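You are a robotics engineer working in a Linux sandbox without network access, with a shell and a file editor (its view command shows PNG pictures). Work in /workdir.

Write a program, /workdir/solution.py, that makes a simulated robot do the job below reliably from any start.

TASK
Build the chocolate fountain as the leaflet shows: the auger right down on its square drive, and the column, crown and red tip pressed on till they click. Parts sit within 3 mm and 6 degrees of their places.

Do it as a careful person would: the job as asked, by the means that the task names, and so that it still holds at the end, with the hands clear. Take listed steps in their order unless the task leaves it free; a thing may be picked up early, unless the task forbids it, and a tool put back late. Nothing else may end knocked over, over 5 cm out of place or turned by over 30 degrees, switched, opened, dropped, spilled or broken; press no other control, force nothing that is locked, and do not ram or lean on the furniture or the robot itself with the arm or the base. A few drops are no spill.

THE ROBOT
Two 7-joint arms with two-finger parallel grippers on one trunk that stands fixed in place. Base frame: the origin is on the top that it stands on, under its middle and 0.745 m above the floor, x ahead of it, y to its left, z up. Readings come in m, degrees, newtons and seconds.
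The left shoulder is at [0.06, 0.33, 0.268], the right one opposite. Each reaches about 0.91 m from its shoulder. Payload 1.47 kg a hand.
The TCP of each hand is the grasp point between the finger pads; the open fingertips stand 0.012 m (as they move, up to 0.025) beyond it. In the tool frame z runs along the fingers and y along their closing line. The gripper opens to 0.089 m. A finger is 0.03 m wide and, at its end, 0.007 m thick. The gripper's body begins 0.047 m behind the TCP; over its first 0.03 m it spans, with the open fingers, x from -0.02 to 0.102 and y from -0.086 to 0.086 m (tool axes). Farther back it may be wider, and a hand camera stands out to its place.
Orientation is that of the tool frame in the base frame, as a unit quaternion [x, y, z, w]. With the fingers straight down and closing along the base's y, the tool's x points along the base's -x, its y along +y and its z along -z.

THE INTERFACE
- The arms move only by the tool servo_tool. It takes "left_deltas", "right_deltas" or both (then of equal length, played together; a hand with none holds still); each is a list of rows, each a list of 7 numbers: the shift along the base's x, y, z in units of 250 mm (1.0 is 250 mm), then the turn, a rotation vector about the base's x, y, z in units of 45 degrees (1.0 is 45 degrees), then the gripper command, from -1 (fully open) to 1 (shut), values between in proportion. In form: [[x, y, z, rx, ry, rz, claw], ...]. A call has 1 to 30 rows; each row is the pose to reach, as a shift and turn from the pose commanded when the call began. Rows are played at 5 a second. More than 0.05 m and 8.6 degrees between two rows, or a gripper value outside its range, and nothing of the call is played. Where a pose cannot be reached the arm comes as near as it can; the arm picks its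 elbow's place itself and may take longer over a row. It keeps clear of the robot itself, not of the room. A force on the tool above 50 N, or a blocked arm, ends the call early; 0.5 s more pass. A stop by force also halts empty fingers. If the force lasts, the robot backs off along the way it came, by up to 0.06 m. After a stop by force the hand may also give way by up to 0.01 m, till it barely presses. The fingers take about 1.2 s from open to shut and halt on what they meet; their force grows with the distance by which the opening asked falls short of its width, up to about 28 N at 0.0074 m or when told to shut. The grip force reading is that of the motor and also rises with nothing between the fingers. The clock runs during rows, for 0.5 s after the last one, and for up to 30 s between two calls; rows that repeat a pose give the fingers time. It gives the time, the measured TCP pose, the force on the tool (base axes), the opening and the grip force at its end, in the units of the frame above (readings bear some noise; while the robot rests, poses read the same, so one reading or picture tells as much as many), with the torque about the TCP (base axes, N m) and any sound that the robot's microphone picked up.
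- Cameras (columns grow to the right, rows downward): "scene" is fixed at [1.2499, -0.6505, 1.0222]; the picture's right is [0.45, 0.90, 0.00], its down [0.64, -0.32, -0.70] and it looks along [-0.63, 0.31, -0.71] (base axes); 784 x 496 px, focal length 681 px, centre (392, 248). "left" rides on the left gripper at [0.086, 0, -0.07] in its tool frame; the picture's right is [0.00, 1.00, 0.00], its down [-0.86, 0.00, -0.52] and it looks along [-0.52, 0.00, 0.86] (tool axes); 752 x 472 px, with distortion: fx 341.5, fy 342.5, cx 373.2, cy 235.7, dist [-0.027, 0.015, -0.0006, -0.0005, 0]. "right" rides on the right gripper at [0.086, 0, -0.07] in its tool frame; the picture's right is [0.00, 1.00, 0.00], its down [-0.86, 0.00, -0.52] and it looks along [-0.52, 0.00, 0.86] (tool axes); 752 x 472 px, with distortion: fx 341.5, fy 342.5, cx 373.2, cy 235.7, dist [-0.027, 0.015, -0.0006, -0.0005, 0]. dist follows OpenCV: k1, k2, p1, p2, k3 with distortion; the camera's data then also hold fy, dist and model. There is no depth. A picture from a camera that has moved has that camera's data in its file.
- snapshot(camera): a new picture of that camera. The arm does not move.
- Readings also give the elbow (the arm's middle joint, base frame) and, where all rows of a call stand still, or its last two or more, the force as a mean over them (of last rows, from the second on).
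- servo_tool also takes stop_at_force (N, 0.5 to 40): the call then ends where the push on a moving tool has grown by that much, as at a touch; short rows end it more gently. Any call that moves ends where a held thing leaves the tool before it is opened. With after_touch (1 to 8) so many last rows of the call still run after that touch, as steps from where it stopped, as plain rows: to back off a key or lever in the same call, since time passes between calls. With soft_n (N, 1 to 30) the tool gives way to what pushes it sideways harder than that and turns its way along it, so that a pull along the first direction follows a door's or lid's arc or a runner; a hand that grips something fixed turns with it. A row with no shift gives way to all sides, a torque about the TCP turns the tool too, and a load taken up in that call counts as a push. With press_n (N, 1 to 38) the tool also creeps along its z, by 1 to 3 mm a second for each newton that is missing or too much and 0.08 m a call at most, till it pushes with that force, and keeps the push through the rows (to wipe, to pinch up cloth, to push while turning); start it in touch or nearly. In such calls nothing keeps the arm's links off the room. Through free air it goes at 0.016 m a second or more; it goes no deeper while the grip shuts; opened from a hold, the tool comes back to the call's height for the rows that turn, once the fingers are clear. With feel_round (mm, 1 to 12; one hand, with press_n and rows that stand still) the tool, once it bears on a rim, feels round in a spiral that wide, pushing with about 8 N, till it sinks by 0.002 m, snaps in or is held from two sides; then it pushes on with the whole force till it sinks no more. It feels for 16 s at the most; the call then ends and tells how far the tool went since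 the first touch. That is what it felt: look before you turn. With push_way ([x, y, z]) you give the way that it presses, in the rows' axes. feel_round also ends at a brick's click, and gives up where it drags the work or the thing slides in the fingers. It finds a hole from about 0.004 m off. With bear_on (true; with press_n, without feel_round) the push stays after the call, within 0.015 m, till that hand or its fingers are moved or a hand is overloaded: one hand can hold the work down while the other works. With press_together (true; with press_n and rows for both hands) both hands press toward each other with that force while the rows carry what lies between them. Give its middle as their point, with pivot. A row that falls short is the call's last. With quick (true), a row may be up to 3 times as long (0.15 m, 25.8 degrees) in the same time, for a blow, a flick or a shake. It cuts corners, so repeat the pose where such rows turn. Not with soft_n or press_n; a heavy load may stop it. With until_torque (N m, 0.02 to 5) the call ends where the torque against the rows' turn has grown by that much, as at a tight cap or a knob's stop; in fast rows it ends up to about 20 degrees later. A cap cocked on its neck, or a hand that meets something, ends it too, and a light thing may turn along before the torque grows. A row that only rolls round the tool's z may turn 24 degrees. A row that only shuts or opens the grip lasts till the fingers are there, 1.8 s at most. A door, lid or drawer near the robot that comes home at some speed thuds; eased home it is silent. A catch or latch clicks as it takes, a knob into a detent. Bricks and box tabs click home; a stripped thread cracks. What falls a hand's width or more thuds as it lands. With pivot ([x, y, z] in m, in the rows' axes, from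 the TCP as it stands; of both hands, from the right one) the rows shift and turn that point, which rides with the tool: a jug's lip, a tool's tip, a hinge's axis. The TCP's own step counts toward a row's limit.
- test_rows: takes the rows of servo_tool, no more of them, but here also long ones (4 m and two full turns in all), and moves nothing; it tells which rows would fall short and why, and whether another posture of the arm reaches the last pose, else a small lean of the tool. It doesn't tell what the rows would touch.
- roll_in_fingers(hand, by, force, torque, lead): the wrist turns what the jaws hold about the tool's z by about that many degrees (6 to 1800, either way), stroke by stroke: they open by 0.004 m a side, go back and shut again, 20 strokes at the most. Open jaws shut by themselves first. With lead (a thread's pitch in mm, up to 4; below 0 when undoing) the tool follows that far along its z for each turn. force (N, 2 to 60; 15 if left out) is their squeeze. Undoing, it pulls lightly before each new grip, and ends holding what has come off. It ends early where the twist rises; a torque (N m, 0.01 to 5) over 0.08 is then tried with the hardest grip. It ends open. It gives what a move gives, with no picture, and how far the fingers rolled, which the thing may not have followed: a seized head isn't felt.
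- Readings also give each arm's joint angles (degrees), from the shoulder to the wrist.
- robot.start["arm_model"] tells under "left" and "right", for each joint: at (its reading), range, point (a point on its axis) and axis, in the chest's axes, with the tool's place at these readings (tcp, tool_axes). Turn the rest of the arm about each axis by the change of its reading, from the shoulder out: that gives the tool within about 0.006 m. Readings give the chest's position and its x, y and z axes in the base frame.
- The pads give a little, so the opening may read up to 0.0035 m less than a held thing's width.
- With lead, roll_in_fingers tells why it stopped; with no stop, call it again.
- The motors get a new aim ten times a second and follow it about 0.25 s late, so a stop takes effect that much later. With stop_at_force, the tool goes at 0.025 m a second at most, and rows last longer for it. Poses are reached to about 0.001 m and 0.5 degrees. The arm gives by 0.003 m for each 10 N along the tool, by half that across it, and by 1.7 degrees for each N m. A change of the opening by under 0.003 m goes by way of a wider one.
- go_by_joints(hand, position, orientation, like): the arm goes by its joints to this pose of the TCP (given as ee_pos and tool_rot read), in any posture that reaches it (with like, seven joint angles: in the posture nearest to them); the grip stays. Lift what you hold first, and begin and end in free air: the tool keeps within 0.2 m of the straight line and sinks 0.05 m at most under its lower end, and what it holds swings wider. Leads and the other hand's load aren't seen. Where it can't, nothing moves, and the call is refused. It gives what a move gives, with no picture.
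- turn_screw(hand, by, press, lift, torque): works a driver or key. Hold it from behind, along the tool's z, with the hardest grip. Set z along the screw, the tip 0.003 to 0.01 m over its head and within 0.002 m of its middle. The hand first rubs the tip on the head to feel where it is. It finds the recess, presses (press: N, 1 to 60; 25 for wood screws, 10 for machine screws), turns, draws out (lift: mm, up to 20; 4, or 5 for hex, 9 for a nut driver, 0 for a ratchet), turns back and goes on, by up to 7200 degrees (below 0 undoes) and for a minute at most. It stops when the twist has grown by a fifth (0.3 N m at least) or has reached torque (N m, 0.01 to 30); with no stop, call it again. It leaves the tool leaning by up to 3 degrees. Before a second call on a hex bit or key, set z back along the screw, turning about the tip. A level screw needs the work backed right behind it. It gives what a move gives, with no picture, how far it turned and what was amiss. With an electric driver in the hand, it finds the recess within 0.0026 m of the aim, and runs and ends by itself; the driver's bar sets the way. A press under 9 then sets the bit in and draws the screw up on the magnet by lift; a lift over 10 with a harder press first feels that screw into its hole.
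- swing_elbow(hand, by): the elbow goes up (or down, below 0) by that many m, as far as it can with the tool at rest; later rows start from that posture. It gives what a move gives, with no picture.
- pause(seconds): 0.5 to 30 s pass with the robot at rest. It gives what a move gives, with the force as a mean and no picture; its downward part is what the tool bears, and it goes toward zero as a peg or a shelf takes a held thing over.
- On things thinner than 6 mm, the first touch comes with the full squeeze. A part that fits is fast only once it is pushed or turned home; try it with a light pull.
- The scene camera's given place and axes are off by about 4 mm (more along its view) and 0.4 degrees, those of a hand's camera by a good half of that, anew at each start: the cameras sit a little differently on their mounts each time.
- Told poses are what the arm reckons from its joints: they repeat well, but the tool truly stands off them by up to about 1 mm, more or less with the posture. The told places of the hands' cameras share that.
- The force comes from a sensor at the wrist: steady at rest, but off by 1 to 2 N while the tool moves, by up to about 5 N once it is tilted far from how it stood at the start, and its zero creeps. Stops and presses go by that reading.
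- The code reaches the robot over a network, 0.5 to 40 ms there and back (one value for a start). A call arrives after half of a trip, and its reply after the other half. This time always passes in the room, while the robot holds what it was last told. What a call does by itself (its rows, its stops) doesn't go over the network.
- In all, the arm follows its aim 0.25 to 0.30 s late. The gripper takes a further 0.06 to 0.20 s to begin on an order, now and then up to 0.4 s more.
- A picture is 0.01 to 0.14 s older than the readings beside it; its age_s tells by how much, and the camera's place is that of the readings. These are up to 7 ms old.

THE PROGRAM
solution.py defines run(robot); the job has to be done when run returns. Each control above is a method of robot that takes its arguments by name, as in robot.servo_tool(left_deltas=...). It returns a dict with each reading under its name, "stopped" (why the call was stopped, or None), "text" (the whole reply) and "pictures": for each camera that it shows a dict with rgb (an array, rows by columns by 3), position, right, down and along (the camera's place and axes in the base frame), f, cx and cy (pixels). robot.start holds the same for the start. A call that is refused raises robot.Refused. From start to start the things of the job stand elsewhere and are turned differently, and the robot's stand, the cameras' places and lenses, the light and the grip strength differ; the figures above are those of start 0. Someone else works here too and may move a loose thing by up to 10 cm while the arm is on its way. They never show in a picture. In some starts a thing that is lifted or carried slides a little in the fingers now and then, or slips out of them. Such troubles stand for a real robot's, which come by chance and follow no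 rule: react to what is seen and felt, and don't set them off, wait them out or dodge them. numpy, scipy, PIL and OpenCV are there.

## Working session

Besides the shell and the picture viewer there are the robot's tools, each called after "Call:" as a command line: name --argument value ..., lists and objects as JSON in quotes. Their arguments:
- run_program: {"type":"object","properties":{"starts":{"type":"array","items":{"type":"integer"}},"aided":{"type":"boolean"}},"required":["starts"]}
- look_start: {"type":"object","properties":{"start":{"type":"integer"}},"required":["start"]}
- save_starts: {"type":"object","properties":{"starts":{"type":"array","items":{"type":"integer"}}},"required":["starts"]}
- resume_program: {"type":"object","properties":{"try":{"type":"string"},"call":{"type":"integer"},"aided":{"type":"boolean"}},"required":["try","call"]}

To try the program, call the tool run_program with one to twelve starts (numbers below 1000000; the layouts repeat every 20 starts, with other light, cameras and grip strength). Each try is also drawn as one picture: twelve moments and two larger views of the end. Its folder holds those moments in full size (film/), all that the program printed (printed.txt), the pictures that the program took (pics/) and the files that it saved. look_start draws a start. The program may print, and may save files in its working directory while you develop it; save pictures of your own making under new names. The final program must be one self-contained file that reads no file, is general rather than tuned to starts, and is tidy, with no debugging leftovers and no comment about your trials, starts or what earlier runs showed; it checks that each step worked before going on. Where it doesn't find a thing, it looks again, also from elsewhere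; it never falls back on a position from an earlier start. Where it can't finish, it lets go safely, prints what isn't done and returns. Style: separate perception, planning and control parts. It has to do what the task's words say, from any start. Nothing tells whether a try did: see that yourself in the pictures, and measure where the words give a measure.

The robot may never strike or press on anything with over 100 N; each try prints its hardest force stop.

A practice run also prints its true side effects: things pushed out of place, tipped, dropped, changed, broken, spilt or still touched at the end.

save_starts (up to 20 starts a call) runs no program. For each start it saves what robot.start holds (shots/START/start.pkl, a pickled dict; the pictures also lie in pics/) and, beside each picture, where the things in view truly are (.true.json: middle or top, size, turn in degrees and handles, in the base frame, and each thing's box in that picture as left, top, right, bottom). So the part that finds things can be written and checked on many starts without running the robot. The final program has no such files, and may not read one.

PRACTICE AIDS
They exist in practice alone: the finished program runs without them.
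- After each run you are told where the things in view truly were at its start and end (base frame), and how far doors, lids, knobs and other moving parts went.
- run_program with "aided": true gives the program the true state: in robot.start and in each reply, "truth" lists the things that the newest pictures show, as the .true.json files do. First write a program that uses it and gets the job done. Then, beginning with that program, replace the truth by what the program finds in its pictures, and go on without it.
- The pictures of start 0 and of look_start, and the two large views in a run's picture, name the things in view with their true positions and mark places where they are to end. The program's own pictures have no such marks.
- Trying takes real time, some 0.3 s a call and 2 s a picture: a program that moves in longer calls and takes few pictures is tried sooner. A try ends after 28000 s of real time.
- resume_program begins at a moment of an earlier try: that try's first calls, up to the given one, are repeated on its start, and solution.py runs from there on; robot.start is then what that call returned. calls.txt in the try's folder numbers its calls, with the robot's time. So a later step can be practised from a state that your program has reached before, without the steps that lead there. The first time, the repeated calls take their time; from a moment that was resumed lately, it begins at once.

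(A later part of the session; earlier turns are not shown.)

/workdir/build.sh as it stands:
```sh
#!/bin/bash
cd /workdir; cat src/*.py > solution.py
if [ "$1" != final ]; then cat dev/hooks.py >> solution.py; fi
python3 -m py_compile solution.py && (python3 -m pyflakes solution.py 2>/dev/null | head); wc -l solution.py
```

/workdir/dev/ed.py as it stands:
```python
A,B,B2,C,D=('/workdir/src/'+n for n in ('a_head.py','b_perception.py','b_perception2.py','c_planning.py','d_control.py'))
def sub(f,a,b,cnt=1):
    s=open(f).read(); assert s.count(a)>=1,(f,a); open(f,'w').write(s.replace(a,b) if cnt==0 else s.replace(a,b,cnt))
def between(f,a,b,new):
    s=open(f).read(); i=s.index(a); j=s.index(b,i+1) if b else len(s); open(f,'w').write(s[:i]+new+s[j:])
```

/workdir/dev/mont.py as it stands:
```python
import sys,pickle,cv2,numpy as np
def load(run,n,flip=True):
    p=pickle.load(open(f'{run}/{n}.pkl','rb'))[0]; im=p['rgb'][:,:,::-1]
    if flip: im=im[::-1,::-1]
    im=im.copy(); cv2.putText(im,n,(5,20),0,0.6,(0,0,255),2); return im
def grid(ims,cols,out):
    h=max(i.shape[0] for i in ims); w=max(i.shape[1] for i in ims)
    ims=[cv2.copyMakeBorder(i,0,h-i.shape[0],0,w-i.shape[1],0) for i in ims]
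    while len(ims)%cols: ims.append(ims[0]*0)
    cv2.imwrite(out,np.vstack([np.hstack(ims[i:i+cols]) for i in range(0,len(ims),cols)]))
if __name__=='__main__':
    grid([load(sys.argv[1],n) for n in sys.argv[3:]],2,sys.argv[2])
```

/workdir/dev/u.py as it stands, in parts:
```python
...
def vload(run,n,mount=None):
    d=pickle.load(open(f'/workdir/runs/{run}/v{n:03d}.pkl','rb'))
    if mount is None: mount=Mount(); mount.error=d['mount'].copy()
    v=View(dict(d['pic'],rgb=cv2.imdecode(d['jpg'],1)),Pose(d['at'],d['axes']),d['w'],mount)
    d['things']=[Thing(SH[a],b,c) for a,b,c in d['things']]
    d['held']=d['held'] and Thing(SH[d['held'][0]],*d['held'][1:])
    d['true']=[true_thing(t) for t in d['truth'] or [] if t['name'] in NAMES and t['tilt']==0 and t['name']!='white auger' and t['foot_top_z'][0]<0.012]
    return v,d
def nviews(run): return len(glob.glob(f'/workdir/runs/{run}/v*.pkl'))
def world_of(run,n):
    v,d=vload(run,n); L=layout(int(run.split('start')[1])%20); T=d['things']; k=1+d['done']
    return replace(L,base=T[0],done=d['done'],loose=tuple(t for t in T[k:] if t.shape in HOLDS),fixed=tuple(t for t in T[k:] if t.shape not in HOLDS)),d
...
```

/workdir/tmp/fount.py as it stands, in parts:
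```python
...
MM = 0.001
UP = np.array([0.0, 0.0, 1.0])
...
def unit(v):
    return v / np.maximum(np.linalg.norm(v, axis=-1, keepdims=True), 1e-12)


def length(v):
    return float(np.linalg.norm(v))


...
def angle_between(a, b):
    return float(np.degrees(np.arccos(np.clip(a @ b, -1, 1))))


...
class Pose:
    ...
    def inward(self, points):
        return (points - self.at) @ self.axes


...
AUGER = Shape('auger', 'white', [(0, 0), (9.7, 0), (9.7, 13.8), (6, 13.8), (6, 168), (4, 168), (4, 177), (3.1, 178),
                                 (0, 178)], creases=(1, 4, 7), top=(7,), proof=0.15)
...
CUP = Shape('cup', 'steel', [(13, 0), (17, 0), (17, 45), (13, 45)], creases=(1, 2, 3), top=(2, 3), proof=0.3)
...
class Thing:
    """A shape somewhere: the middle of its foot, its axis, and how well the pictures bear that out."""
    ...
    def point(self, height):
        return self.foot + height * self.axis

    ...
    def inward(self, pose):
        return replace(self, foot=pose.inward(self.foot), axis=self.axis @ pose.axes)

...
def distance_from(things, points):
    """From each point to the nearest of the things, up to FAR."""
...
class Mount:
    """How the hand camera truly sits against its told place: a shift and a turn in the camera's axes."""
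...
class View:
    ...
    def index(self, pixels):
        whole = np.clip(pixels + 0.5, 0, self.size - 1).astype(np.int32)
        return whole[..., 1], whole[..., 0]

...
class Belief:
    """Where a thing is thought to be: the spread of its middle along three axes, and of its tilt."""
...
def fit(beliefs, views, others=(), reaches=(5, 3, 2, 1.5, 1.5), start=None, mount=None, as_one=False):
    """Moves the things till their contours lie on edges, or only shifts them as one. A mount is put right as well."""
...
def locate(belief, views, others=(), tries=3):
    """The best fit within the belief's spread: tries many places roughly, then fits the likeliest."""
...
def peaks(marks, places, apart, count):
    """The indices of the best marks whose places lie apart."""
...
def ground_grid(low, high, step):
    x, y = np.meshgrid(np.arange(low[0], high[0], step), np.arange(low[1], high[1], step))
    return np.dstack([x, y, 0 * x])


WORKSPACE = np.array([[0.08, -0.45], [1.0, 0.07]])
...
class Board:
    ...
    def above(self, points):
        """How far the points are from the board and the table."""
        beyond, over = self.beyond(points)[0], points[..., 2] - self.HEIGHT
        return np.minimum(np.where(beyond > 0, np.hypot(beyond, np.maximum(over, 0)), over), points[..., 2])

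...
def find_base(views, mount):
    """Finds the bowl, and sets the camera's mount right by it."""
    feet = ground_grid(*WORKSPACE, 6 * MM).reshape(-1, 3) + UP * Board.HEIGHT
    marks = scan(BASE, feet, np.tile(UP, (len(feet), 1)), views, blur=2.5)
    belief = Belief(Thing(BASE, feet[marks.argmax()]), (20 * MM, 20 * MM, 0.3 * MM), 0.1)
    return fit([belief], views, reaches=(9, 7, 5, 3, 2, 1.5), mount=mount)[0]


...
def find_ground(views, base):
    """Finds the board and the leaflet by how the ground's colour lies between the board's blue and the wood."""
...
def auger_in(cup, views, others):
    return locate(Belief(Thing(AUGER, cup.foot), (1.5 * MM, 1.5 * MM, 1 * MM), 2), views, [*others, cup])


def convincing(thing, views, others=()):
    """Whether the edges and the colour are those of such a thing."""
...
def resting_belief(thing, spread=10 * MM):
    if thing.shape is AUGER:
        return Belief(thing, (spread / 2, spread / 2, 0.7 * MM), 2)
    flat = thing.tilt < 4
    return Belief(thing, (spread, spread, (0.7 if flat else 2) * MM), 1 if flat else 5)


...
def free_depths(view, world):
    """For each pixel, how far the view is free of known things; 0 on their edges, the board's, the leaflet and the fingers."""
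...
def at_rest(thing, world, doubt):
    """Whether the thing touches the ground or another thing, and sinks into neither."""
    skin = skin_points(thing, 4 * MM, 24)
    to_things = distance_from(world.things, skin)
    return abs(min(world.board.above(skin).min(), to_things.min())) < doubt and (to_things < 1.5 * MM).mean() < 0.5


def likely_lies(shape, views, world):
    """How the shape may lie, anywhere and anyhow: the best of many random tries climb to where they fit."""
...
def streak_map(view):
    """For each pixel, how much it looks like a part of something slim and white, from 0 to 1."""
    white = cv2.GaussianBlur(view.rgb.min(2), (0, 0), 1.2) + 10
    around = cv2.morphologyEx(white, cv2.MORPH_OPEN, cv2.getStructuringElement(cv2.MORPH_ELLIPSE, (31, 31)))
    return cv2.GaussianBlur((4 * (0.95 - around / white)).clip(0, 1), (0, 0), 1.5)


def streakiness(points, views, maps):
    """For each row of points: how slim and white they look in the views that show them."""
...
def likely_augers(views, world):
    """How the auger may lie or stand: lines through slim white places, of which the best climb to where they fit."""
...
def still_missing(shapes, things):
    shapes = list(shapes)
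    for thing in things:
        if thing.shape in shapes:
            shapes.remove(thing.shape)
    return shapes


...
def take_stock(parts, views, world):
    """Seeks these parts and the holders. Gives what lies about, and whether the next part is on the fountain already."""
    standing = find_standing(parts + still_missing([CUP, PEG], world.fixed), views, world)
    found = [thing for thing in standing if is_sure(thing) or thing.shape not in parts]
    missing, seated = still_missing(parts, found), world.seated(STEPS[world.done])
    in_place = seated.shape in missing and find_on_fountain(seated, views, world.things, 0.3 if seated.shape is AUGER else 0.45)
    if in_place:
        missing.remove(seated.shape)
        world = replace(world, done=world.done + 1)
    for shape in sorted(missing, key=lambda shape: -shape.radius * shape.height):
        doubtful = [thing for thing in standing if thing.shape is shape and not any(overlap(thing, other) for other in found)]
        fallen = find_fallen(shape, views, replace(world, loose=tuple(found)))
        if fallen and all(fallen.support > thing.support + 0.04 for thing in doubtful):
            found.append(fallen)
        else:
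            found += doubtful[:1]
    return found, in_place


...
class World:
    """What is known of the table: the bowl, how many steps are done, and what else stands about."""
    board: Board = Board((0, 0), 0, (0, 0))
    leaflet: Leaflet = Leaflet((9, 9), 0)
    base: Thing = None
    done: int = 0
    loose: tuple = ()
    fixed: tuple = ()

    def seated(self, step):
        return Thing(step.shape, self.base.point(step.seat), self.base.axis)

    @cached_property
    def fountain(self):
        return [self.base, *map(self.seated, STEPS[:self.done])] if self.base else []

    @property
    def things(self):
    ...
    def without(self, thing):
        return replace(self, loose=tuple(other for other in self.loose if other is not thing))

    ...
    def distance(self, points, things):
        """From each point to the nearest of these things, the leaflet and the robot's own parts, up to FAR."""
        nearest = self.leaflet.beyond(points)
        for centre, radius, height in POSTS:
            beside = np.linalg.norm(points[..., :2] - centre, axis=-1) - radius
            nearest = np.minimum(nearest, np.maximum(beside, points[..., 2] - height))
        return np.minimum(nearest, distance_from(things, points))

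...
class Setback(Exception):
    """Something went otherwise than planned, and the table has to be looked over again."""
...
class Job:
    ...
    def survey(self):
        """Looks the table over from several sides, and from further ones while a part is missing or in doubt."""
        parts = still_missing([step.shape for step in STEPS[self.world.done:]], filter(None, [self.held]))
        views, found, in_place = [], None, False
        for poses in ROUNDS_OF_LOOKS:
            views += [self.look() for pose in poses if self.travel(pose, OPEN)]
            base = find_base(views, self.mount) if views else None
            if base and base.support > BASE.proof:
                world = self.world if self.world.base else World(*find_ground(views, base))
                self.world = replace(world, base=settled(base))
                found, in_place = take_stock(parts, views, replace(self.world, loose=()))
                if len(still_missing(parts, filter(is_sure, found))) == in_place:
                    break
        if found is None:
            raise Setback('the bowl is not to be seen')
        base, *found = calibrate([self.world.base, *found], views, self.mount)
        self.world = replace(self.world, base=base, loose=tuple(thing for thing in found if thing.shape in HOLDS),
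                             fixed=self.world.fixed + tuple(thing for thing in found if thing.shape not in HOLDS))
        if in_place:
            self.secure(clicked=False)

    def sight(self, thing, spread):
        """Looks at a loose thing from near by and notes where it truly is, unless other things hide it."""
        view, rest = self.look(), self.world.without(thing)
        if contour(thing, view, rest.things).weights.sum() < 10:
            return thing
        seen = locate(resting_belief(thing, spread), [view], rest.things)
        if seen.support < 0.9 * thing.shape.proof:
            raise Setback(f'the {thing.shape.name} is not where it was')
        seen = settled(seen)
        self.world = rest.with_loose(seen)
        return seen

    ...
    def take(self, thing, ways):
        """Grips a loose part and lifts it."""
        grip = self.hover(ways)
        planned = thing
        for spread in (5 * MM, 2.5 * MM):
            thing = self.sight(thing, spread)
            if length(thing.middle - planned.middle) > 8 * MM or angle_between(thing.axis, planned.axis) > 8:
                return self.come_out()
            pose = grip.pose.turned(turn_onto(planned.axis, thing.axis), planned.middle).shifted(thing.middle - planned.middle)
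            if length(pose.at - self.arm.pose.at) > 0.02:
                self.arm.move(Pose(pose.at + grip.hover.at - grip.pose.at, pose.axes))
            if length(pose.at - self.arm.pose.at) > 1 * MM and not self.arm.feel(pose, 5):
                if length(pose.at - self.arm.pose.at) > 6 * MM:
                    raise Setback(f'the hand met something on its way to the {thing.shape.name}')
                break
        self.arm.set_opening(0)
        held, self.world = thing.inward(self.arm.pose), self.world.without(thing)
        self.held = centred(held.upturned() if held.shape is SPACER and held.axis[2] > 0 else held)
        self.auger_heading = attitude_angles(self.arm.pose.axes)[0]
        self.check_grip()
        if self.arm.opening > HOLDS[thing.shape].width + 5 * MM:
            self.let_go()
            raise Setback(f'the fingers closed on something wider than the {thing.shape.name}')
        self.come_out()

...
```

```bash
cd /workdir && cat dev/hooks.py; cat dev/lg.py; OMP_NUM_THREADS=1 timeout 500 python tmp/a4.py
```

```text
# ---------------------------------------------------------------- dev hooks (not in the final file)
import time as _time, pickle as _pickle, traceback as _tb, sys as _sys
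np.set_printoptions(precision=1, suppress=True, linewidth=250)
_L = open('log.txt', 'w'); _S = dict(t=0, n=0, calls=0, truth=None, w0=_time.time(), job=None)
_NM = {'white auger': AUGER, 'brown spacer': SPACER, 'large fountain tier': LARGE_TIER, 'medium fountain tier': MEDIUM_TIER, 'small fountain tier': SMALL_TIER,
       'fountain column': COLUMN, 'copper crown': CROWN, 'red auger tip': TIP, 'chocolate fountain base': BASE}
def _log(*a):
    print('%5.1f #%d' % (_S['t'], _S['calls']), *a, file=_L, flush=True)
def _th(t):
    if t is None: return 'None'
    s = '%s@%s t%.1f s%.2f' % (t.shape.name, t.foot * 1e3, t.tilt, t.support)
    tr = [x for x in (_S['truth'] or []) if _NM.get(x['name']) is t.shape]
    if tr:
        x = min(tr, key=lambda x: length(t.middle - x['centre'])); s += ' err%s tt%d' % ((t.middle - x['centre']) * 1e3, x['tilt'])
    return s
def _caller(k=2):
    f = _sys._getframe(k); out = []
    while f and len(out) < 3:
        if not f.f_code.co_name.startswith(('_', '<')) and f.f_code.co_name not in ('play', 'act', 'build', 'run'): out.append(f.f_code.co_name)
        f = f.f_back
    return '<'.join(out)
_note = Arm.note
def _n(self, r):
    _note(self, r)
    if r is self.robot.start: return
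    _S['t'] = r['time_s']; _S['calls'] += 1; j = _S['job']
    h = ' foot%s' % (j.held.outward(self.pose).foot * 1e3) if j and j.held else ''
    _log(_caller(), self.pose.at * 1e3, attitude_angles(self.pose.axes), 'F', self.force, 'w%.1f' % (self.opening * 1e3), 'q', self.joints.astype(int).tolist() if 'travel' in _caller() or 'follow' in _caller() else '', h,
         (r['stopped'] or '')[:70], ('HEARD ' + str(r['heard'])) if r.get('heard') else '')
Arm.note = _n
def _look(self):
    r = self.robot.snapshot(camera='right'); _S['calls'] += 1; _S['truth'] = r.get('truth'); _S['n'] += 1
    if 'survey' in _caller(): _S.setdefault('all', {}).update({(x['name'], *np.round(x['centre'], 2)): x for x in r.get('truth') or []}); _S['truth'] = list(_S['all'].values())
    p = r['pictures']['right']
    _pickle.dump(dict(pic={k: v for k, v in p.items() if k != 'rgb'}, at=self.arm.pose.at, axes=self.arm.pose.axes, w=float(self.arm.opening), mount=self.mount.error, truth=r.get('truth'),
                      jpg=cv2.imencode('.png', p['rgb'])[1], who=_caller(),
                      held=self.held and (self.held.shape.name, self.held.foot, self.held.axis), done=self.world.done,
                      things=[(t.shape.name, t.foot, t.axis) for t in self.world.things]), open('v%03d.pkl' % _S['n'], 'wb'))
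    _log('LOOK', _S['n'], _caller())
    return View(p, self.arm.pose, float(self.arm.opening), self.mount)
Job.look = _look
_locate = locate
def locate(belief, views, *a, **k):
    r = _locate(belief, views, *a, **k)
    if len(views) == 1 or 'on_fountain' in _caller(): _log('   locate', _caller(), _th(r), 'moved', (r.middle - belief.thing.middle) * 1e3, '%.1fdeg' % angle_between(r.axis, belief.thing.axis))
    return r
_ff = find_fountain
def find_fountain(*a):
    r = _ff(*a); _log('   fountain', _th(a[0][0].shifted(r[0])), 's%.2f' % r[1]); return r
_fh = find_in_hand
def find_in_hand(held, view, others):
    r = _fh(held, view, others); a, b = held.outward(view.tool), r.outward(view.tool)
    _log('   inhand', _th(b), 'moved', (b.middle - a.middle) * 1e3, '%.1fdeg' % angle_between(a.axis, b.axis)); return r
_fl = find_fallen
def find_fallen(shape, views, world):
    r = _fl(shape, views, world); _log('   fallen', shape.name, _th(r)); return r
_fo = find_on_fountain
def find_on_fountain(seated, views, others, proof):
    r = _fo(seated, views, others, proof); _log('   on fountain', seated.shape.name, r); return r
_sv = Job.survey
def _survey(self):
    _sv(self); _log('SURVEY mount', self.mount.error[:3] * 1e3, np.degrees(self.mount.error[3:]) * 10, 'done', self.world.done)
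    _S['truth'] = list(_S.pop('all', {}).values())
    for t in [self.world.base, *self.world.loose, *self.world.fixed]: _log('   ', _th(t))
Job.survey = _survey
_hv = Job.hover
def _hover(self, ways):
    w = _hv(self, ways); _log('HOVER', _caller(), 'k', [x is w for x in ways].index(True), 'merit %.2f slack %.1f' % (w.merit, w.slack * 1e3)); return w
Job.hover = _hover
_si = Setback.__init__
def _sinit(self, *a): _si(self, *a); _log('SETBACK', *a)
Setback.__init__ = _sinit
_ji = Job.__init__
def _jinit(self, robot): _S['job'] = self; _ji(self, robot)
Job.__init__ = _jinit
_run = run
def run(robot):
    try: _run(robot)
    except Exception: _log(_tb.format_exc()); print(_tb.format_exc()[-700:])
    print('t', _S['t'], 'wall %d' % (_time.time() - _S['w0']), 'looks', _S['n'])
import os as _os, re as _re
_START = int((_re.findall(r'start(\d+)', _os.getcwd()) or [0])[-1]); _R = np.random.default_rng(_START); _S['drop'] = False
_play = Arm.play
def _pl(self, poses, **o):
    if _S['drop'] and len(poses) > 3:
        _S['drop'] = False; j = _S['job']; poses = subdivide([self.pose, *poses], 0.047, 8.3)[1:]
        k = int(_R.integers(1, len(poses))) if j.held.shape is not COLUMN else max(len(poses) // 2, 3)
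        if k > 24: _play(self, poses[:k - 20]); poses = poses[k - 20:]; k = 20
        poses = poses[:k + 4]; wide = 1 - 2 * (HOLDS[j.held.shape].width + 8 * MM) / OPEN
        rows = [[*((p.at - self.pose.at) / 0.25), *(Rotation.from_matrix(p.axes @ self.pose.axes.T).as_rotvec(degrees=True) / 45), wide if i >= k - 2 else 1] for i, p in enumerate(poses)]
        _log('FORCED DROP', j.held.shape.name, 'near', j.held.outward(poses[min(k, len(poses) - 1)]).foot * 1e3)
        self.note(self.robot.servo_tool(right_deltas=np.array(rows).tolist())); _play(self, [self.pose] * 4); self.set_opening(0)
        return False
    return _play(self, poses, **o)
Arm.play = _pl
def _collect(self):
    self.survey()
    while self.world.done < (0, 1, 3, 5)[_START % 4]: self.act()
    for shape in (AUGER, COLUMN, TIP, CROWN, SPACER, SPACER, SPACER, SMALL_TIER, MEDIUM_TIER, LARGE_TIER):
        try:
            for _ in range(2):
                th = [t for t in self.world.loose if t.shape is shape]
                if th and not self.held: self.take(th[0], any_grips(self.world, th[0]))
            if not self.held: continue
            top = max(t.foot[2] + t.shape.height for t in self.world.fountain) + 0.014
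            ways = placings(self.world, self.held, Thing(shape, np.r_[self.world.base.foot[:2], top]), 0.001, close_by=self.world.fountain)
            _S['drop'] = True; self.hover(ways)
        except Setback:
            _S['drop'] = False
            if self.held: self.let_go()
            if th: self.world = self.world.without(th[0])
            self.come_out()
    _log('COLLECTED')
    for poses in ROUNDS_OF_LOOKS: [self.look() for pose in poses if self.travel(pose, OPEN)]
if 1000 <= _START < 2000: Job.build = _collect
if 2000 <= _START < 3000:
    _K = (_START // 20) % 10; _po = Job.put_on; _S['armed'] = True; _act = Job.act
    def _put_on(self, ways):
        if self.world.done == _K and _S['armed']: _S['armed'] = False; _S['drop'] = True
        _po(self, ways)
    def _a(self):
        if self.world.done > _K: raise Unfinished('TEST OVER')
        _act(self)
    Job.put_on = _put_on; Job.act = _a
import sys,re
f=open(f'/workdir/runs/{sys.argv[1]}/log.txt').read().splitlines(); a,b=float(sys.argv[2]),float(sys.argv[3]); pat=sys.argv[4] if len(sys.argv)>4 else '.'
for l in f:
    try: t=float(l.split()[0])
    except: print(l); continue
    if a<=t<=b and re.search(pat,l):
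        l=re.sub(r'stopped in row (\d+) \(right hand\): (the )?',r'STOP\1 ',l).replace('force on the tool changed by as mu','F').replace(' q   ',' ').replace('find_fountain<find_fountain<line_up','ref').replace('find_in_hand<','inhand<')
        print(re.sub(r'\[ +','[',re.sub(r' +',' ',l)).strip()[:200])
015_start2025 15 true [0.334, -0.173, 0.021] t90  3s
    e[ 0. -2. -1.] t90 s0.52 streak 0.78 True
    e[-4. -3. -1.] t90 s0.40 streak 0.79 True
    e[30.  8.  1.] t97 s0.28 streak 0.70 True
    in cup s-0.15 streak 0.27
016_start2025 22 true [0.656, -0.085, 0.041] t98  4s
    e[-0. -0. -5.] t95 s0.39 streak 0.71 True
    e[-4.  0. -4.] t84 s0.33 streak 0.70 True
    e[26. -8.  6.] t77 s0.24 streak 0.64 True
    in cup s-0.19 streak 0.23
016_start2023 12 true [0.65, -0.178, 0.099] t0  3s
    e[ 5. -4. 16.] t173 s0.23 streak 0.68 False
    e[ 5. -5. -2.] t4 s0.21 streak 0.67 True
    e[-542.  164.   51.] t58 s0.19 streak 0.67 False
    in cup s-0.13 streak 0.24
016_start2036 12 true [0.71, -0.104, 0.107] t16  2s
    e[-593.   44.  133.] t106 s0.26 streak 0.64 False
    e[-622.   66.  122.] t105 s0.27 streak 0.62 False
    e[-602.   51.  130.] t74 s0.22 streak 0.65 False
    in cup s0.20 streak 0.41
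013_start1000 23 true [0.718, -0.105, 0.106] t16  3s
    e[ -5. -12.   7.] t19 s0.28 streak 0.70 True
    e[  7.  10. -15.] t29 s0.21 streak 0.68 True
    e[ -6. -15.  18.] t161 s0.20 streak 0.68 True
    in cup s0.15 streak 0.32
016_start117 12 true [0.333, -0.242, 0.021] t90  3s
    e[0. 0. 5.] t91 s0.43 streak 0.79 True
    e[ 1. -5.  5.] t89 s0.35 streak 0.79 True
    e[-2. 25.  5.] t91 s0.26 streak 0.70 False
    in cup s-0.20 streak 0.27
016_start2036 1 true [0.72, -0.085, 0.099] t0  3s
    e[-693.  187.  -31.] t117 s0.14 streak 0.67 False
    e[-646.   53.   66.] t65 s0.12 streak 0.66 False
    e[-664.   78.   53.] t114 s0.11 streak 0.66 False
    in cup s0.27 streak 0.48
016_start2025 8 true [0.82, -0.085, 0.099] t0  3s
    e[-729.   63.  122.] t74 s0.27 streak 0.63 False
    e[-699.   30.  135.] t106 s0.27 streak 0.63 False
    e[-707.   40.  131.] t74 s0.25 streak 0.65 False
    in cup s0.37 streak 0.59
```

```bash
cd /workdir && grep -h -E '^ *[0-9.]+ #[0-9]+     auger@' runs/01[3-6]*/log.txt | sed -E 's/.* (t[0-9.]+) (s[0-9.-]+) err(.*)/\2 \1 \3/' | sort | awk 'NR%2==1' | head -50
cat > tmp/e1.py <<'EOF'
import sys; sys.path.insert(0,'/workdir/dev')
from ed import *
between(B2,'def find_fallen(','def streak_map','')
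between(B2,'def likely_augers(','def still_missing','''def likely_augers(views, world):
    """How the auger may lie or stand: lines through slim white places, of which the best climb to where they fit."""
    random, maps = np.random.default_rng(0), [(free_depths(view, world), streak_map(view)) for view in views]
    shaft = np.linspace(-0.47, 0.47, 14)[:, None] * AUGER.height

    def judge(middles, axes):
        points = middles[..., None, :] + shaft * axes[..., None, :]
        gap = np.minimum(world.board.above(points), distance_from(world.things, points)).min(-1)
        return streakiness(points, views, maps) - 10 * (np.abs(gap - 8 * MM) - 8 * MM).clip(0)

    places = (ground_grid(*WORKSPACE, 6 * MM).reshape(-1, 1, 3) + np.arange(0.012, 0.32, 0.006)[:, None] * UP).reshape(-1, 3)
    places = places[world.distance(places, []) > 0.02]
    places = places[np.argsort(-streakiness(places[:, None], views, maps))[:2000]]
    pairs = np.argwhere(np.abs(cdist(places, places) - 0.08) < 0.04)
    first, second = places[pairs[random.integers(len(pairs), size=60000)].T]
    axes = unit(second - first)
    middles = (first + second) / 2 + axes * random.uniform(-0.05, 0.05, (len(axes), 1))
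    best = peaks(judge(middles, axes), middles, 0.02, 12)
    middles, axes = middles[best], axes[best]
    for step in (4, 3, 2, 1.5, 1, 1):
        draws = random.normal(size=(3, len(best), 200, 3)) * np.linspace(0, step * MM, 200)[:, None]
        middles = middles[:, None] + draws[0] + 4 * draws[1, ..., :1] * axes[:, None]
        axes = unit(axes[:, None] + draws[2] / 0.06)
        picks = np.arange(len(best)), judge(middles, axes).argmax(1)
        middles, axes = middles[picks], axes[picks]
    starts = [Thing(AUGER, middles[k] + way * (slide - AUGER.height / 2), way)
              for k in peaks(judge(middles, axes), middles, 0.02, 2) for way in (axes[k], -axes[k])
              for slide in np.arange(-20, 21, 10) * MM]
    found = [locate(Belief(start, (3 * MM,) * 3, 2), views, world.things) for start in starts]
    return [(thing, judge(thing.middle, thing.axis)) for thing in found]


def find_fallen(shape, views, world):
    """Seeks a shape that has been dropped."""
    offers = likely_augers(views, world) if shape is AUGER else likely_lies(shape, views, world)
    found = [(thing.support + mark, thing) for thing, mark in offers
             if mark > 0.25 and thing.support + mark > 0.8 and at_rest(thing, world, 5 * MM)
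             and convincing(thing, views, world.things)]
    return max(found, key=lambda offer: offer[0], default=(0, None))[1]


def is_sure(thing):
    return thing.support > (0.23 if thing.shape is AUGER else 0.53)


''')
EOF
python tmp/e1.py; OMP_NUM_THREADS=1 timeout 500 python tmp/a4.py
```

```text
 19.0 #11     auger@[819.8 -86.5  10.3] t0.2 s0.37
 19.3 #11     auger@[722.7 -78.7  11.5] t3.4 s0.22
 20.1 #12     auger@[820.6 -85.4   9.3] t0.6 s0.37
 20.4 #12     auger@[820.9 -84.    9.5] t1.6 s0.33
 20.7 #12     auger@[815.3 -88.4   9.6] t3.9 s0.41
 20.8 #12     auger@[768.9 -89.8   9.7] t1.1 s0.34
 68.6 #28     auger@[820.2 -85.4  10.1] t0.3 s0.35
s0.15 t3.2 [10.  20.5 -7.5] tt16
s0.18 t1.0 [-1.7 -1.  -0. ] tt0
s0.19 t0.0 [ 1.8 -1.9 -0.2] tt0
s0.20 t0.7 [ 1.6 -0.6 -0.9] tt0
s0.21 t0.7 [-1.9  0.5 -0.8] tt0
s0.21 t4.9 [0.7 1.8 1.3] tt0
s0.23 t2.5 [ 0.2 -1.2  0.9] tt0
s0.25 t1.9 [-3.6 -2.6 -0.4] tt0
s0.26 t1.8 [-1.2 -0.5  0.2] tt0
s0.26 t3.3 [ 3.4  0.8 -1.8] tt0
s0.27 t1.3 [ 0.5 -0.4  0.2] tt0
s0.28 t0.1 [-1.8 -2.2 -0.4] tt0
s0.29 t3.7 [ 1.3  3.9 -0.5] tt0
s0.31 t3.4 [1.6 2.4 0. ] tt0
s0.33 t0.3 [ 2.   0.3 -1.3] tt0
s0.34 t0.8 [ 2.1 -0.8  0.9] tt0
s0.34 t89.6 [-253.   171.   -26.6] tt98
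s0.35 t2.7 [ 1.6 -3.9 -0.6] tt0
s0.36 t90.8 [-253.   176.8  -27.9] tt98
s0.37 t0.2 [-0.1 -1.1 -0.8] tt0
s0.38 t0.4 [-0.2 -1.8 -1. ] tt0
s0.38 t2.2 [-1.9 -2.8 -1.1] tt0
s0.39 t0.3 [ 1.1 -2.1  0.3] tt0
s0.39 t0.6 [ 1.  -0.6  0.3] tt0
s0.40 t0.7 [-0.9 -1.4 -0.9] tt0
s0.40 t4.7 [ 2.2  3.3 -0.4] tt0
s0.41 t0.5 [-0.3 -1.5 -0.3] tt0
s0.45 t92.0 [617.7 113.6  -7. ] tt90
s0.48 t95.7 [ 306.  -229.6  -83.1] tt0
s0.53 t96.1 [624.4 118.3   3.8] tt90
s0.57 t89.8 [ 1.  -0.2 -0.4] tt90
015_start2025 15 true [0.334, -0.173, 0.021] t90  7s
    e[ 0. -2. -1.] t90 s0.52 streak 0.78 True
    e[-4. -3. -1.] t90 s0.40 streak 0.79 True
    e[35.  9. -1.] t90 s0.32 streak 0.69 True
    in cup s-0.15 streak 0.27
016_start2025 22 true [0.656, -0.085, 0.041] t98  7s
    e[ 1. -1. -0.] t98 s0.51 streak 0.69 True
    e[ 3. -1.  0.] t82 s0.37 streak 0.69 True
    e[43. -8.  9.] t102 s0.30 streak 0.61 True
    in cup s-0.19 streak 0.23
016_start2023 12 true [0.65, -0.178, 0.099] t0  6s
    e[ 3. -3. -1.] t3 s0.33 streak 0.62 True
    e[ 5. -3.  7.] t175 s0.21 streak 0.67 False
    e[ 37. 115. -21.] t42 s0.16 streak 0.60 True
    in cup s-0.13 streak 0.24
016_start2036 12 true [0.71, -0.104, 0.107] t16  5s
    e[-4.  2. -0.] t16 s0.21 streak 0.54 True
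    e[-2. -8. 26.] t165 s0.19 streak 0.53 True
    e[ -7. -14.  50.] t13 s0.20 streak 0.49 False
    in cup s0.20 streak 0.41
013_start1000 23 true [0.718, -0.105, 0.106] t16  5s
    e[-1. -6.  1.] t16 s0.36 streak 0.64 True
    e[ -4. -16.  26.] t163 s0.33 streak 0.62 True
    e[  7.  11. -11.] t150 s0.21 streak 0.68 True
    in cup s0.15 streak 0.32
016_start117 12 true [0.333, -0.242, 0.021] t90  6s
    e[ 1. -0.  0.] t90 s0.59 streak 0.74 True
    e[  2. -20.   0.] t90 s0.51 streak 0.71 True
    e[  4. -38.   0.] t90 s0.41 streak 0.66 True
    in cup s-0.20 streak 0.27
016_start2036 1 true [0.72, -0.085, 0.099] t0  5s
    e[-1. -3.  7.] t10 s0.21 streak 0.60 True
    e[-7. -5. 19.] t163 s0.12 streak 0.61 True
    e[ -7. -14.  36.] t14 s0.21 streak 0.51 True
    in cup s0.27 streak 0.48
016_start2025 8 true [0.82, -0.085, 0.099] t0  5s
    e[-30. -18. -12.] t114 s0.29 streak 0.53 True
    e[-30. -15.  -9.] t64 s0.29 streak 0.51 True
    e[-11.   2. -26.] t62 s0.26 streak 0.48 True
    in cup s0.37 streak 0.59
```

```bash
cd /workdir && ls runs | tail -50 | tr '\n' ' '; cat > tmp/a5.py <<'EOF'
import sys; sys.path.insert(0,'/workdir/dev')
from u import *
from multiprocessing import Pool
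def one(run):
    try:
        m=Mount(); V0=[vload(run,k,m)[0] for k in range(1,6)]; b=find_base(V0,m); board,leaf=find_ground(V0,b)
        W=[vload(run,n)[1]['who'][:6] in('survey','') for n in range(1,min(nviews(run),14)+1)]
        e=W.index(False)+1
        w,d=world_of(run,e); A=[t for t in w.loose if t.shape is AUGER][0]; w=replace(w,board=board,leaflet=leaf,base=b,loose=tuple(t for t in w.loose if t.shape is not AUGER))
        V=V0
        F=[(t,mk) for t,mk in likely_augers(V,w) if at_rest(t,w,5*MM)]; t,mk=max(F,key=lambda x:x[1]+x[0].support) if F else (A,0)
        cup=[t for t in w.fixed if t.shape is CUP][0]; c=auger_in(cup,V,[x for x in w.things if x is not cup]); maps=[(free_depths(v,w),streak_map(v)) for v in V]
        return '%s in cup s%.2f streak %.2f | alt e%s t%.0f s%.2f streak %.2f'%(run,c.support,streakiness(c.point(np.linspace(0.005,0.173,14)[:,None]),V,maps),np.round((t.middle-A.middle)*1e3),t.tilt,t.support,mk)
    except Exception as ex: return run+' '+repr(ex)
import os
runs=[r for r in sorted(os.listdir('/workdir/runs')) if r[:3] in('014','015','016')]
with Pool(2) as p: print('\n'.join(p.map(one,runs,1)))
EOF
OMP_NUM_THREADS=1 timeout 560 python tmp/a5.py
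```

```text
011_start40 011_start43 011_start47 011_start48 012_start48 013_start1000 013_start1001 013_start1002 013_start1003 013_start42 013_start45 013_start46 013_start49 013_start51 013_start53 013_start55 013_start57 014_start60 014_start62 014_start63 014_start66 014_start67 014_start68 014_start69 014_start71 014_start73 014_start74 014_start75 014_start77 015_start2001 015_start2004 015_start2025 015_start2030 015_start2052 015_start2076 015_start2118 015_start2159 015_start2170 015_start2181 015_start87 015_start97 016_start117 016_start2002 016_start2005 016_start2008 016_start2013 016_start2016 016_start2023 016_start2025 016_start2036 014_start60 in cup s0.27 streak 0.54 | alt e[ -9. -16.  35.] t11 s0.27 streak 0.58
014_start62 in cup s0.39 streak 0.62 | alt e[-0. -1.  2.] t3 s0.40 streak 0.63
014_start63 in cup s0.37 streak 0.58 | alt e[ 1. -0. 25.] t178 s0.37 streak 0.60
014_start66 in cup s0.25 streak 0.59 | alt e[-7. -9. 15.] t12 s0.23 streak 0.62
014_start67 in cup s0.30 streak 0.55 | alt e[ 1. -2. -2.] t10 s0.28 streak 0.67
014_start68 in cup s0.20 streak 0.48 | alt e[-136.   34.    6.] t19 s0.16 streak 0.49
014_start69 in cup s0.38 streak 0.56 | alt e[9. 5. 1.] t15 s0.27 streak 0.56
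014_start71 in cup s0.21 streak 0.44 | alt e[-9. -9. 22.] t165 s0.18 streak 0.65
014_start73 in cup s0.39 streak 0.57 | alt e[-4. -5.  7.] t11 s0.40 streak 0.59
014_start74 in cup s0.22 streak 0.58 | alt e[ -9. -11.  41.] t11 s0.22 streak 0.65
014_start75 in cup s0.38 streak 0.66 | alt e[2. 1. 9.] t1 s0.40 streak 0.69
014_start77 in cup s0.38 streak 0.55 | alt e[-3. -4. 21.] t26 s0.35 streak 0.58
015_start2001 in cup s0.37 streak 0.55 | alt e[-5. -6. 28.] t18 s0.38 streak 0.55
015_start2004 in cup s0.40 streak 0.67 | alt e[-3. -5. -2.] t3 s0.39 streak 0.68
015_start2025 in cup s0.44 streak 0.63 | alt e[-0. -0.  2.] t5 s0.44 streak 0.64
015_start2030 in cup s0.31 streak 0.61 | alt e[-1. -2. 32.] t3 s0.40 streak 0.62
015_start2052 in cup s0.36 streak 0.62 | alt e[ 1.  3. 31.] t3 s0.40 streak 0.64
015_start2076 in cup s0.19 streak 0.52 | alt e[ -7. -11.  27.] t13 s0.20 streak 0.61
015_start2118 in cup s0.36 streak 0.46 | alt e[-3. -4. 15.] t19 s0.30 streak 0.58
015_start2159 in cup s0.41 streak 0.53 | alt e[-170.   69.  -14.] t161 s0.09 streak 0.59
015_start2170 in cup s0.22 streak 0.61 | alt e[-7. -8. 39.] t9 s0.34 streak 0.64
015_start2181 in cup s0.41 streak 0.43 | alt e[-225.   48.  -29.] t138 s0.15 streak 0.53
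015_start87 in cup s0.21 streak 0.56 | alt e[-2. -6. 14.] t9 s0.25 streak 0.60
015_start97 in cup s0.35 streak 0.58 | alt e[-6. -6. 11.] t14 s0.32 streak 0.60
016_start117 in cup s0.38 streak 0.55 | alt e[-10. -12.  30.] t32 s0.33 streak 0.55
016_start2002 in cup s0.35 streak 0.44 | alt e[-11. -12.  27.] t35 s0.26 streak 0.53
016_start2005 in cup s0.41 streak 0.52 | alt e[-11. -12.  32.] t33 s0.34 streak 0.54
016_start2008 in cup s0.27 streak 0.48 | alt e[-7. -8.  6.] t165 s0.20 streak 0.62
016_start2013 in cup s0.42 streak 0.57 | alt e[ -9. -10.  27.] t29 s0.37 streak 0.60
016_start2016 in cup s0.33 streak 0.53 | alt e[ -7. -12.  28.] t14 s0.27 streak 0.63
016_start2023 in cup s0.41 streak 0.61 | alt e[2. 1. 0.] t2 s0.42 streak 0.65
016_start2025 in cup s0.41 streak 0.63 | alt e[-0. -0.  1.] t3 s0.40 streak 0.63
016_start2036 in cup s0.27 streak 0.52 | alt e[-11. -14.  28.] t14 s0.19 streak 0.59
```

```bash
cd /workdir && python dev/lg.py 016_start2036 40 400 'SETBACK|FORCED|auger|HOVER|STOP|stopped' | head -50; echo; python dev/lg.py 016_start2025 40 400 'SETBACK|FORCED|auger|HOVER|stopped' | head -50; sed -n 283,308p src/c_planning.py
```

```text
49.6 #20 HOVER take k 2 merit 1.65 slack 17.2
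60.9 #28 HOVER put_on k 7 merit 2.00 slack 22.0
68.1 #32 feel<press<go_home [490.3 -255.1 229.3] [164.9 10.1 -0.3] F [-1.5 -0.5 0.8] w29.6 foot[487.9 -253.9 64.3] STOP12 F HEARD snap
76.2 #38 HOVER take k 0 merit 1.76 slack 15.2
76.2 #39 locate sight<take auger@[723.9 -88.7 10.2] t2.5 s0.31 err[1.2 -0.9 0.1] tt0 moved [-1. -1.4 -0.1] 1.4deg
80.5 #42 locate sight<take auger@[717.1 -86. 10.2] t1.1 s0.33 err[-1.9 0.5 0.2] tt0 moved [-3.2 1.4 0. ] 2.5deg
83.6 #44 FORCED DROP auger near [665.5 -131.5 155.5]
89.7 #48 SETBACK the auger is not in the fingers
110.6 #66 auger@[715.1 -84.1 10.6] t3.2 s0.15 err[10. 20.5 -7.5] tt16
127.5 #69 HOVER take k 1 merit 1.66 slack 15.2
127.5 #70 locate sight<take auger@[711.8 -80.3 10.8] t5.2 s0.13 err[9.1 20.2 -7.6] tt16 moved [-0.9 -0.3 -0. ] 3.0deg
127.5 #70 SETBACK the auger is not where it was
151.6 #91 auger@[724.2 -79.3 10.1] t5.0 s0.20 err[11.4 17.5 -8.2] tt16
173.9 #97 HOVER take k 0 merit 1.79 slack 15.8
173.9 #98 locate sight<take auger@[725.2 -80.9 10.2] t4.0 s0.10 err[14.7 16.9 -8. ] tt16 moved [3.4 -0.6 0.2] 1.6deg
173.9 #98 SETBACK the auger is not where it was
198.0 #118 auger@[720.9 -79.9 9.1] t3.0 s0.18 err[10.4 19.4 -9. ] tt16
214.2 #120 HOVER take k 0 merit 1.76 slack 15.2
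214.2 #121 locate sight<take auger@[713.1 -73.7 9.6] t7.2 s0.07 err[5.6 19.3 -9.1] tt16 moved [-4.9 -0.1 -0.1] 4.5deg
214.2 #121 SETBACK the auger is not where it was
239.0 #143 auger@[718.6 -79.6 10. ] t2.1 s0.16 err[11.7 23.3 -8. ] tt16
262.9 #151 HOVER take k 0 merit 1.73 slack 15.2
262.9 #152 locate sight<take auger@[717.5 -76.2 10.1] t3.2 s0.09 err[11.8 25.4 -8. ] tt16 moved [0.2 2.1 0. ] 1.2deg
262.9 #152 SETBACK the auger is not where it was

57.5 #21 HOVER take k 0 merit 0.46 slack 2.0
70.3 #29 follow<travel<hover [857.5 -163.8 294.7] [-140.6 -50.4 0.1] F [0.5 0. 0.3] w0.0 q [25, 49, -34, 58, 71, 47, -65] foot[865.7 -157.1 263.8] STOP3 held thing left the tool; the comma HEARD thud
73.4 #31 SETBACK the spacer is not in the fingers
94.3 #47 auger@[824.6 -83.8 10.1] t2.5 s0.25 err[1.9 -1.6 0.1] tt0
118.8 #51 HOVER take k 0 merit 1.03 slack 9.2
143.2 #68 HOVER set_down k 0 merit 3.83 slack 8.9
147.7 #71 feel<set_down [749.8 -169.4 42.6] [135.3 -42.7 0.2] F [0.6 -0.2 0.1] w40.3 foot[755.4 -175.4 10.2] STOP12 F
156.8 #74 HOVER take k 0 merit 2.00 slack 17.2
167.9 #82 HOVER put_on k 6 merit 2.00 slack 22.0
175.3 #86 feel<press<go_home [592.8 -256.7 228.9] [149.9 9.7 0.3] F [-0.9 -0.6 0.4] w30.1 foot[590.9 -255.7 63.8] STOP13 F HEARD snap
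191.5 #100 HOVER take k 0 merit 1.35 slack 15.2
191.5 #101 locate sight<take auger@[822.9 -85.9 10.2] t0.9 s0.36 err[1.6 -0.9 0.2] tt0 moved [-0.3 0.7 0.1] 2.0deg
195.8 #104 locate sight<take auger@[822.4 -86. 9.9] t0.7 s0.36 err[1.3 -1. -0.1] tt0 moved [-0.3 -0.1 -0.2] 0.2deg
198.9 #106 FORCED DROP auger near [647.6 -111.2 135.1]
205.3 #110 SETBACK the auger is not in the fingers
228.7 #127 locate find_on_fountain<find_on_fountain<take_stock auger@[591.4 -256.7 53.5] t0.2 s0.06 err[-64.5 -172. 101.5] tt98 moved [0.3 -0.5 -10.5] 0.2deg
228.7 #127 on fountain auger False
228.7 #127 fallen auger None
293.8 #158 locate find_on_fountain<find_on_fountain<take_stock auger@[591.5 -255.7 67.2] t0.5 s-0.01 err[-63.7 -170.7 115.1] tt98 moved [1.4 0.4 3.1] 0.5deg
293.8 #158 on fountain auger False
293.8 #158 fallen auger auger@[403.1 189.3 10.2] t93.0 s0.31 err[-252.2 185.4 -35.4] tt98
293.8 #158 auger@[403. 189. 11.4] t93.4 s0.31 err[-252.2 185.2 -35. ] tt98
293.8 #158 SETBACK no auger is to be seen within reach
339.9 #172 locate find_on_fountain<find_on_fountain<take_stock auger@[590.4 -256.7 56.1] t0.6 s0.07 err[-66.1 -172.5 104.1] tt98 moved [-1.2 -1.4 -7.9] 0.6deg
339.9 #172 on fountain auger False
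339.9 #172 fallen auger None
                    for gap, way in ((hold.gap, UP), (hold.gap / 2, UP), (hold.gap / 2, -pose.axes[:, 2]))]
            way = max(ways, key=lambda way: min(way.slack, 3 * MM))
            found.append(replace(way, merit=marks[k] + 0.1 * way.merit - 1))
    return best_first(found, least_slack=-4.5 * MM)


def any_grips(world, thing):
    return grips(world, thing, ANY_PITCH) or odd_grips(world, thing)


def pitch_of(held):
    """The hand's pitch at which the held thing stands upright."""
    return np.degrees(np.arctan2(-held.axis[0], -held.axis[2]))


def bring(held, goal, axes):
    """The tool's pose, as near these axes as may be, that brings a held thing (in the tool's frame) to the goal."""
    axes = turn_onto(axes @ held.axis, goal.axis) @ axes
    return Pose(goal.foot - axes @ held.foot, axes)


def placings(world, held, goal, rise, headings=HEADINGS, close_by=()):
    """The ways to lower a held thing to the goal from this much higher and to let go there, the best first."""
    poses = [bring(held, goal, attitude(heading, pitch_of(held))) for heading in headings]
    return best_first(approach(world, pose, pose.shifted(rise * UP), HOLDS[held.shape].width + LET_GO, close_by)
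                      for pose, comfort in zip(poses, leeways(poses).min(1)) if comfort >= 0)
```

```bash
cd /workdir && cat > tmp/e2.py <<'EOF'
import sys; sys.path.insert(0,'/workdir/dev')
from ed import *
between(B2,'def find_fallen(','def still_missing','''def was_missed(thing, world):
    """Whether the hand has been to this place before, and a close look didn't bear the thing out."""
    return any(other.shape is thing.shape and length(other.middle - thing.middle) < 12 * MM
               and angle_between(other.axis, thing.axis) < 10 for other in world.missed)


def find_fallen(shape, views, world):
    """Seeks a shape that has been dropped."""
    offers = likely_augers(views, world) if shape is AUGER else likely_lies(shape, views, world)
    least = 0.7 if shape is AUGER else 0.8
    found = [(thing.support + mark - 0.2 * was_missed(thing, world), thing) for thing, mark in offers
             if mark > 0.25 and thing.support + mark > least and at_rest(thing, world, 5 * MM)
             and convincing(thing, views, world.things)]
    return max(found, key=lambda offer: offer[0], default=(0, None))[1]


def is_sure(thing, world):
    if thing.shape is AUGER:
        return not was_missed(thing, world) and thing.support > (AUGER.proof if thing.tilt < 8 else 0.35)
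    return not was_missed(thing, world) and thing.support > 0.53


''')
sub(B2,"if is_sure(thing) or thing.shape not in parts]","if is_sure(thing, world) or thing.shape not in parts]")
sub(B2,"all(fallen.support > thing.support + 0.04 for thing in doubtful)","all(fallen.support > thing.support + 0.04 or was_missed(thing, world) for thing in doubtful)")
sub(B2,"""    if thing.shape is AUGER:
        return Belief(thing, (spread / 2""","""    if thing.shape is AUGER and thing.tilt < 8:
        return Belief(thing, (spread / 2""")
sub(C,'''how many steps are done, and what else stands about."""''','''how many steps are done, what else stands about, and what was not there."""''')
sub(C,"    fixed: tuple = ()\n","    fixed: tuple = ()\n    missed: tuple = ()\n")
sub(D,"if len(still_missing(parts, filter(is_sure, found))) == in_place:","if len(still_missing(parts, [thing for thing in found if is_sure(thing, self.world)])) == in_place:")
sub(D,"""            raise Setback(f'the {thing.shape.name} is not where it was')
""","""            self.world = replace(self.world, missed=(*self.world.missed, thing))
            raise Setback(f'the {thing.shape.name} is not where it was')
""")
sub(D,"held, self.world = thing.inward(self.arm.pose), self.world.without(thing)","held, self.world = thing.inward(self.arm.pose), replace(self.world.without(thing), missed=())")
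EOF
python tmp/e2.py && ./build.sh
```

```text
2157 solution.py
```

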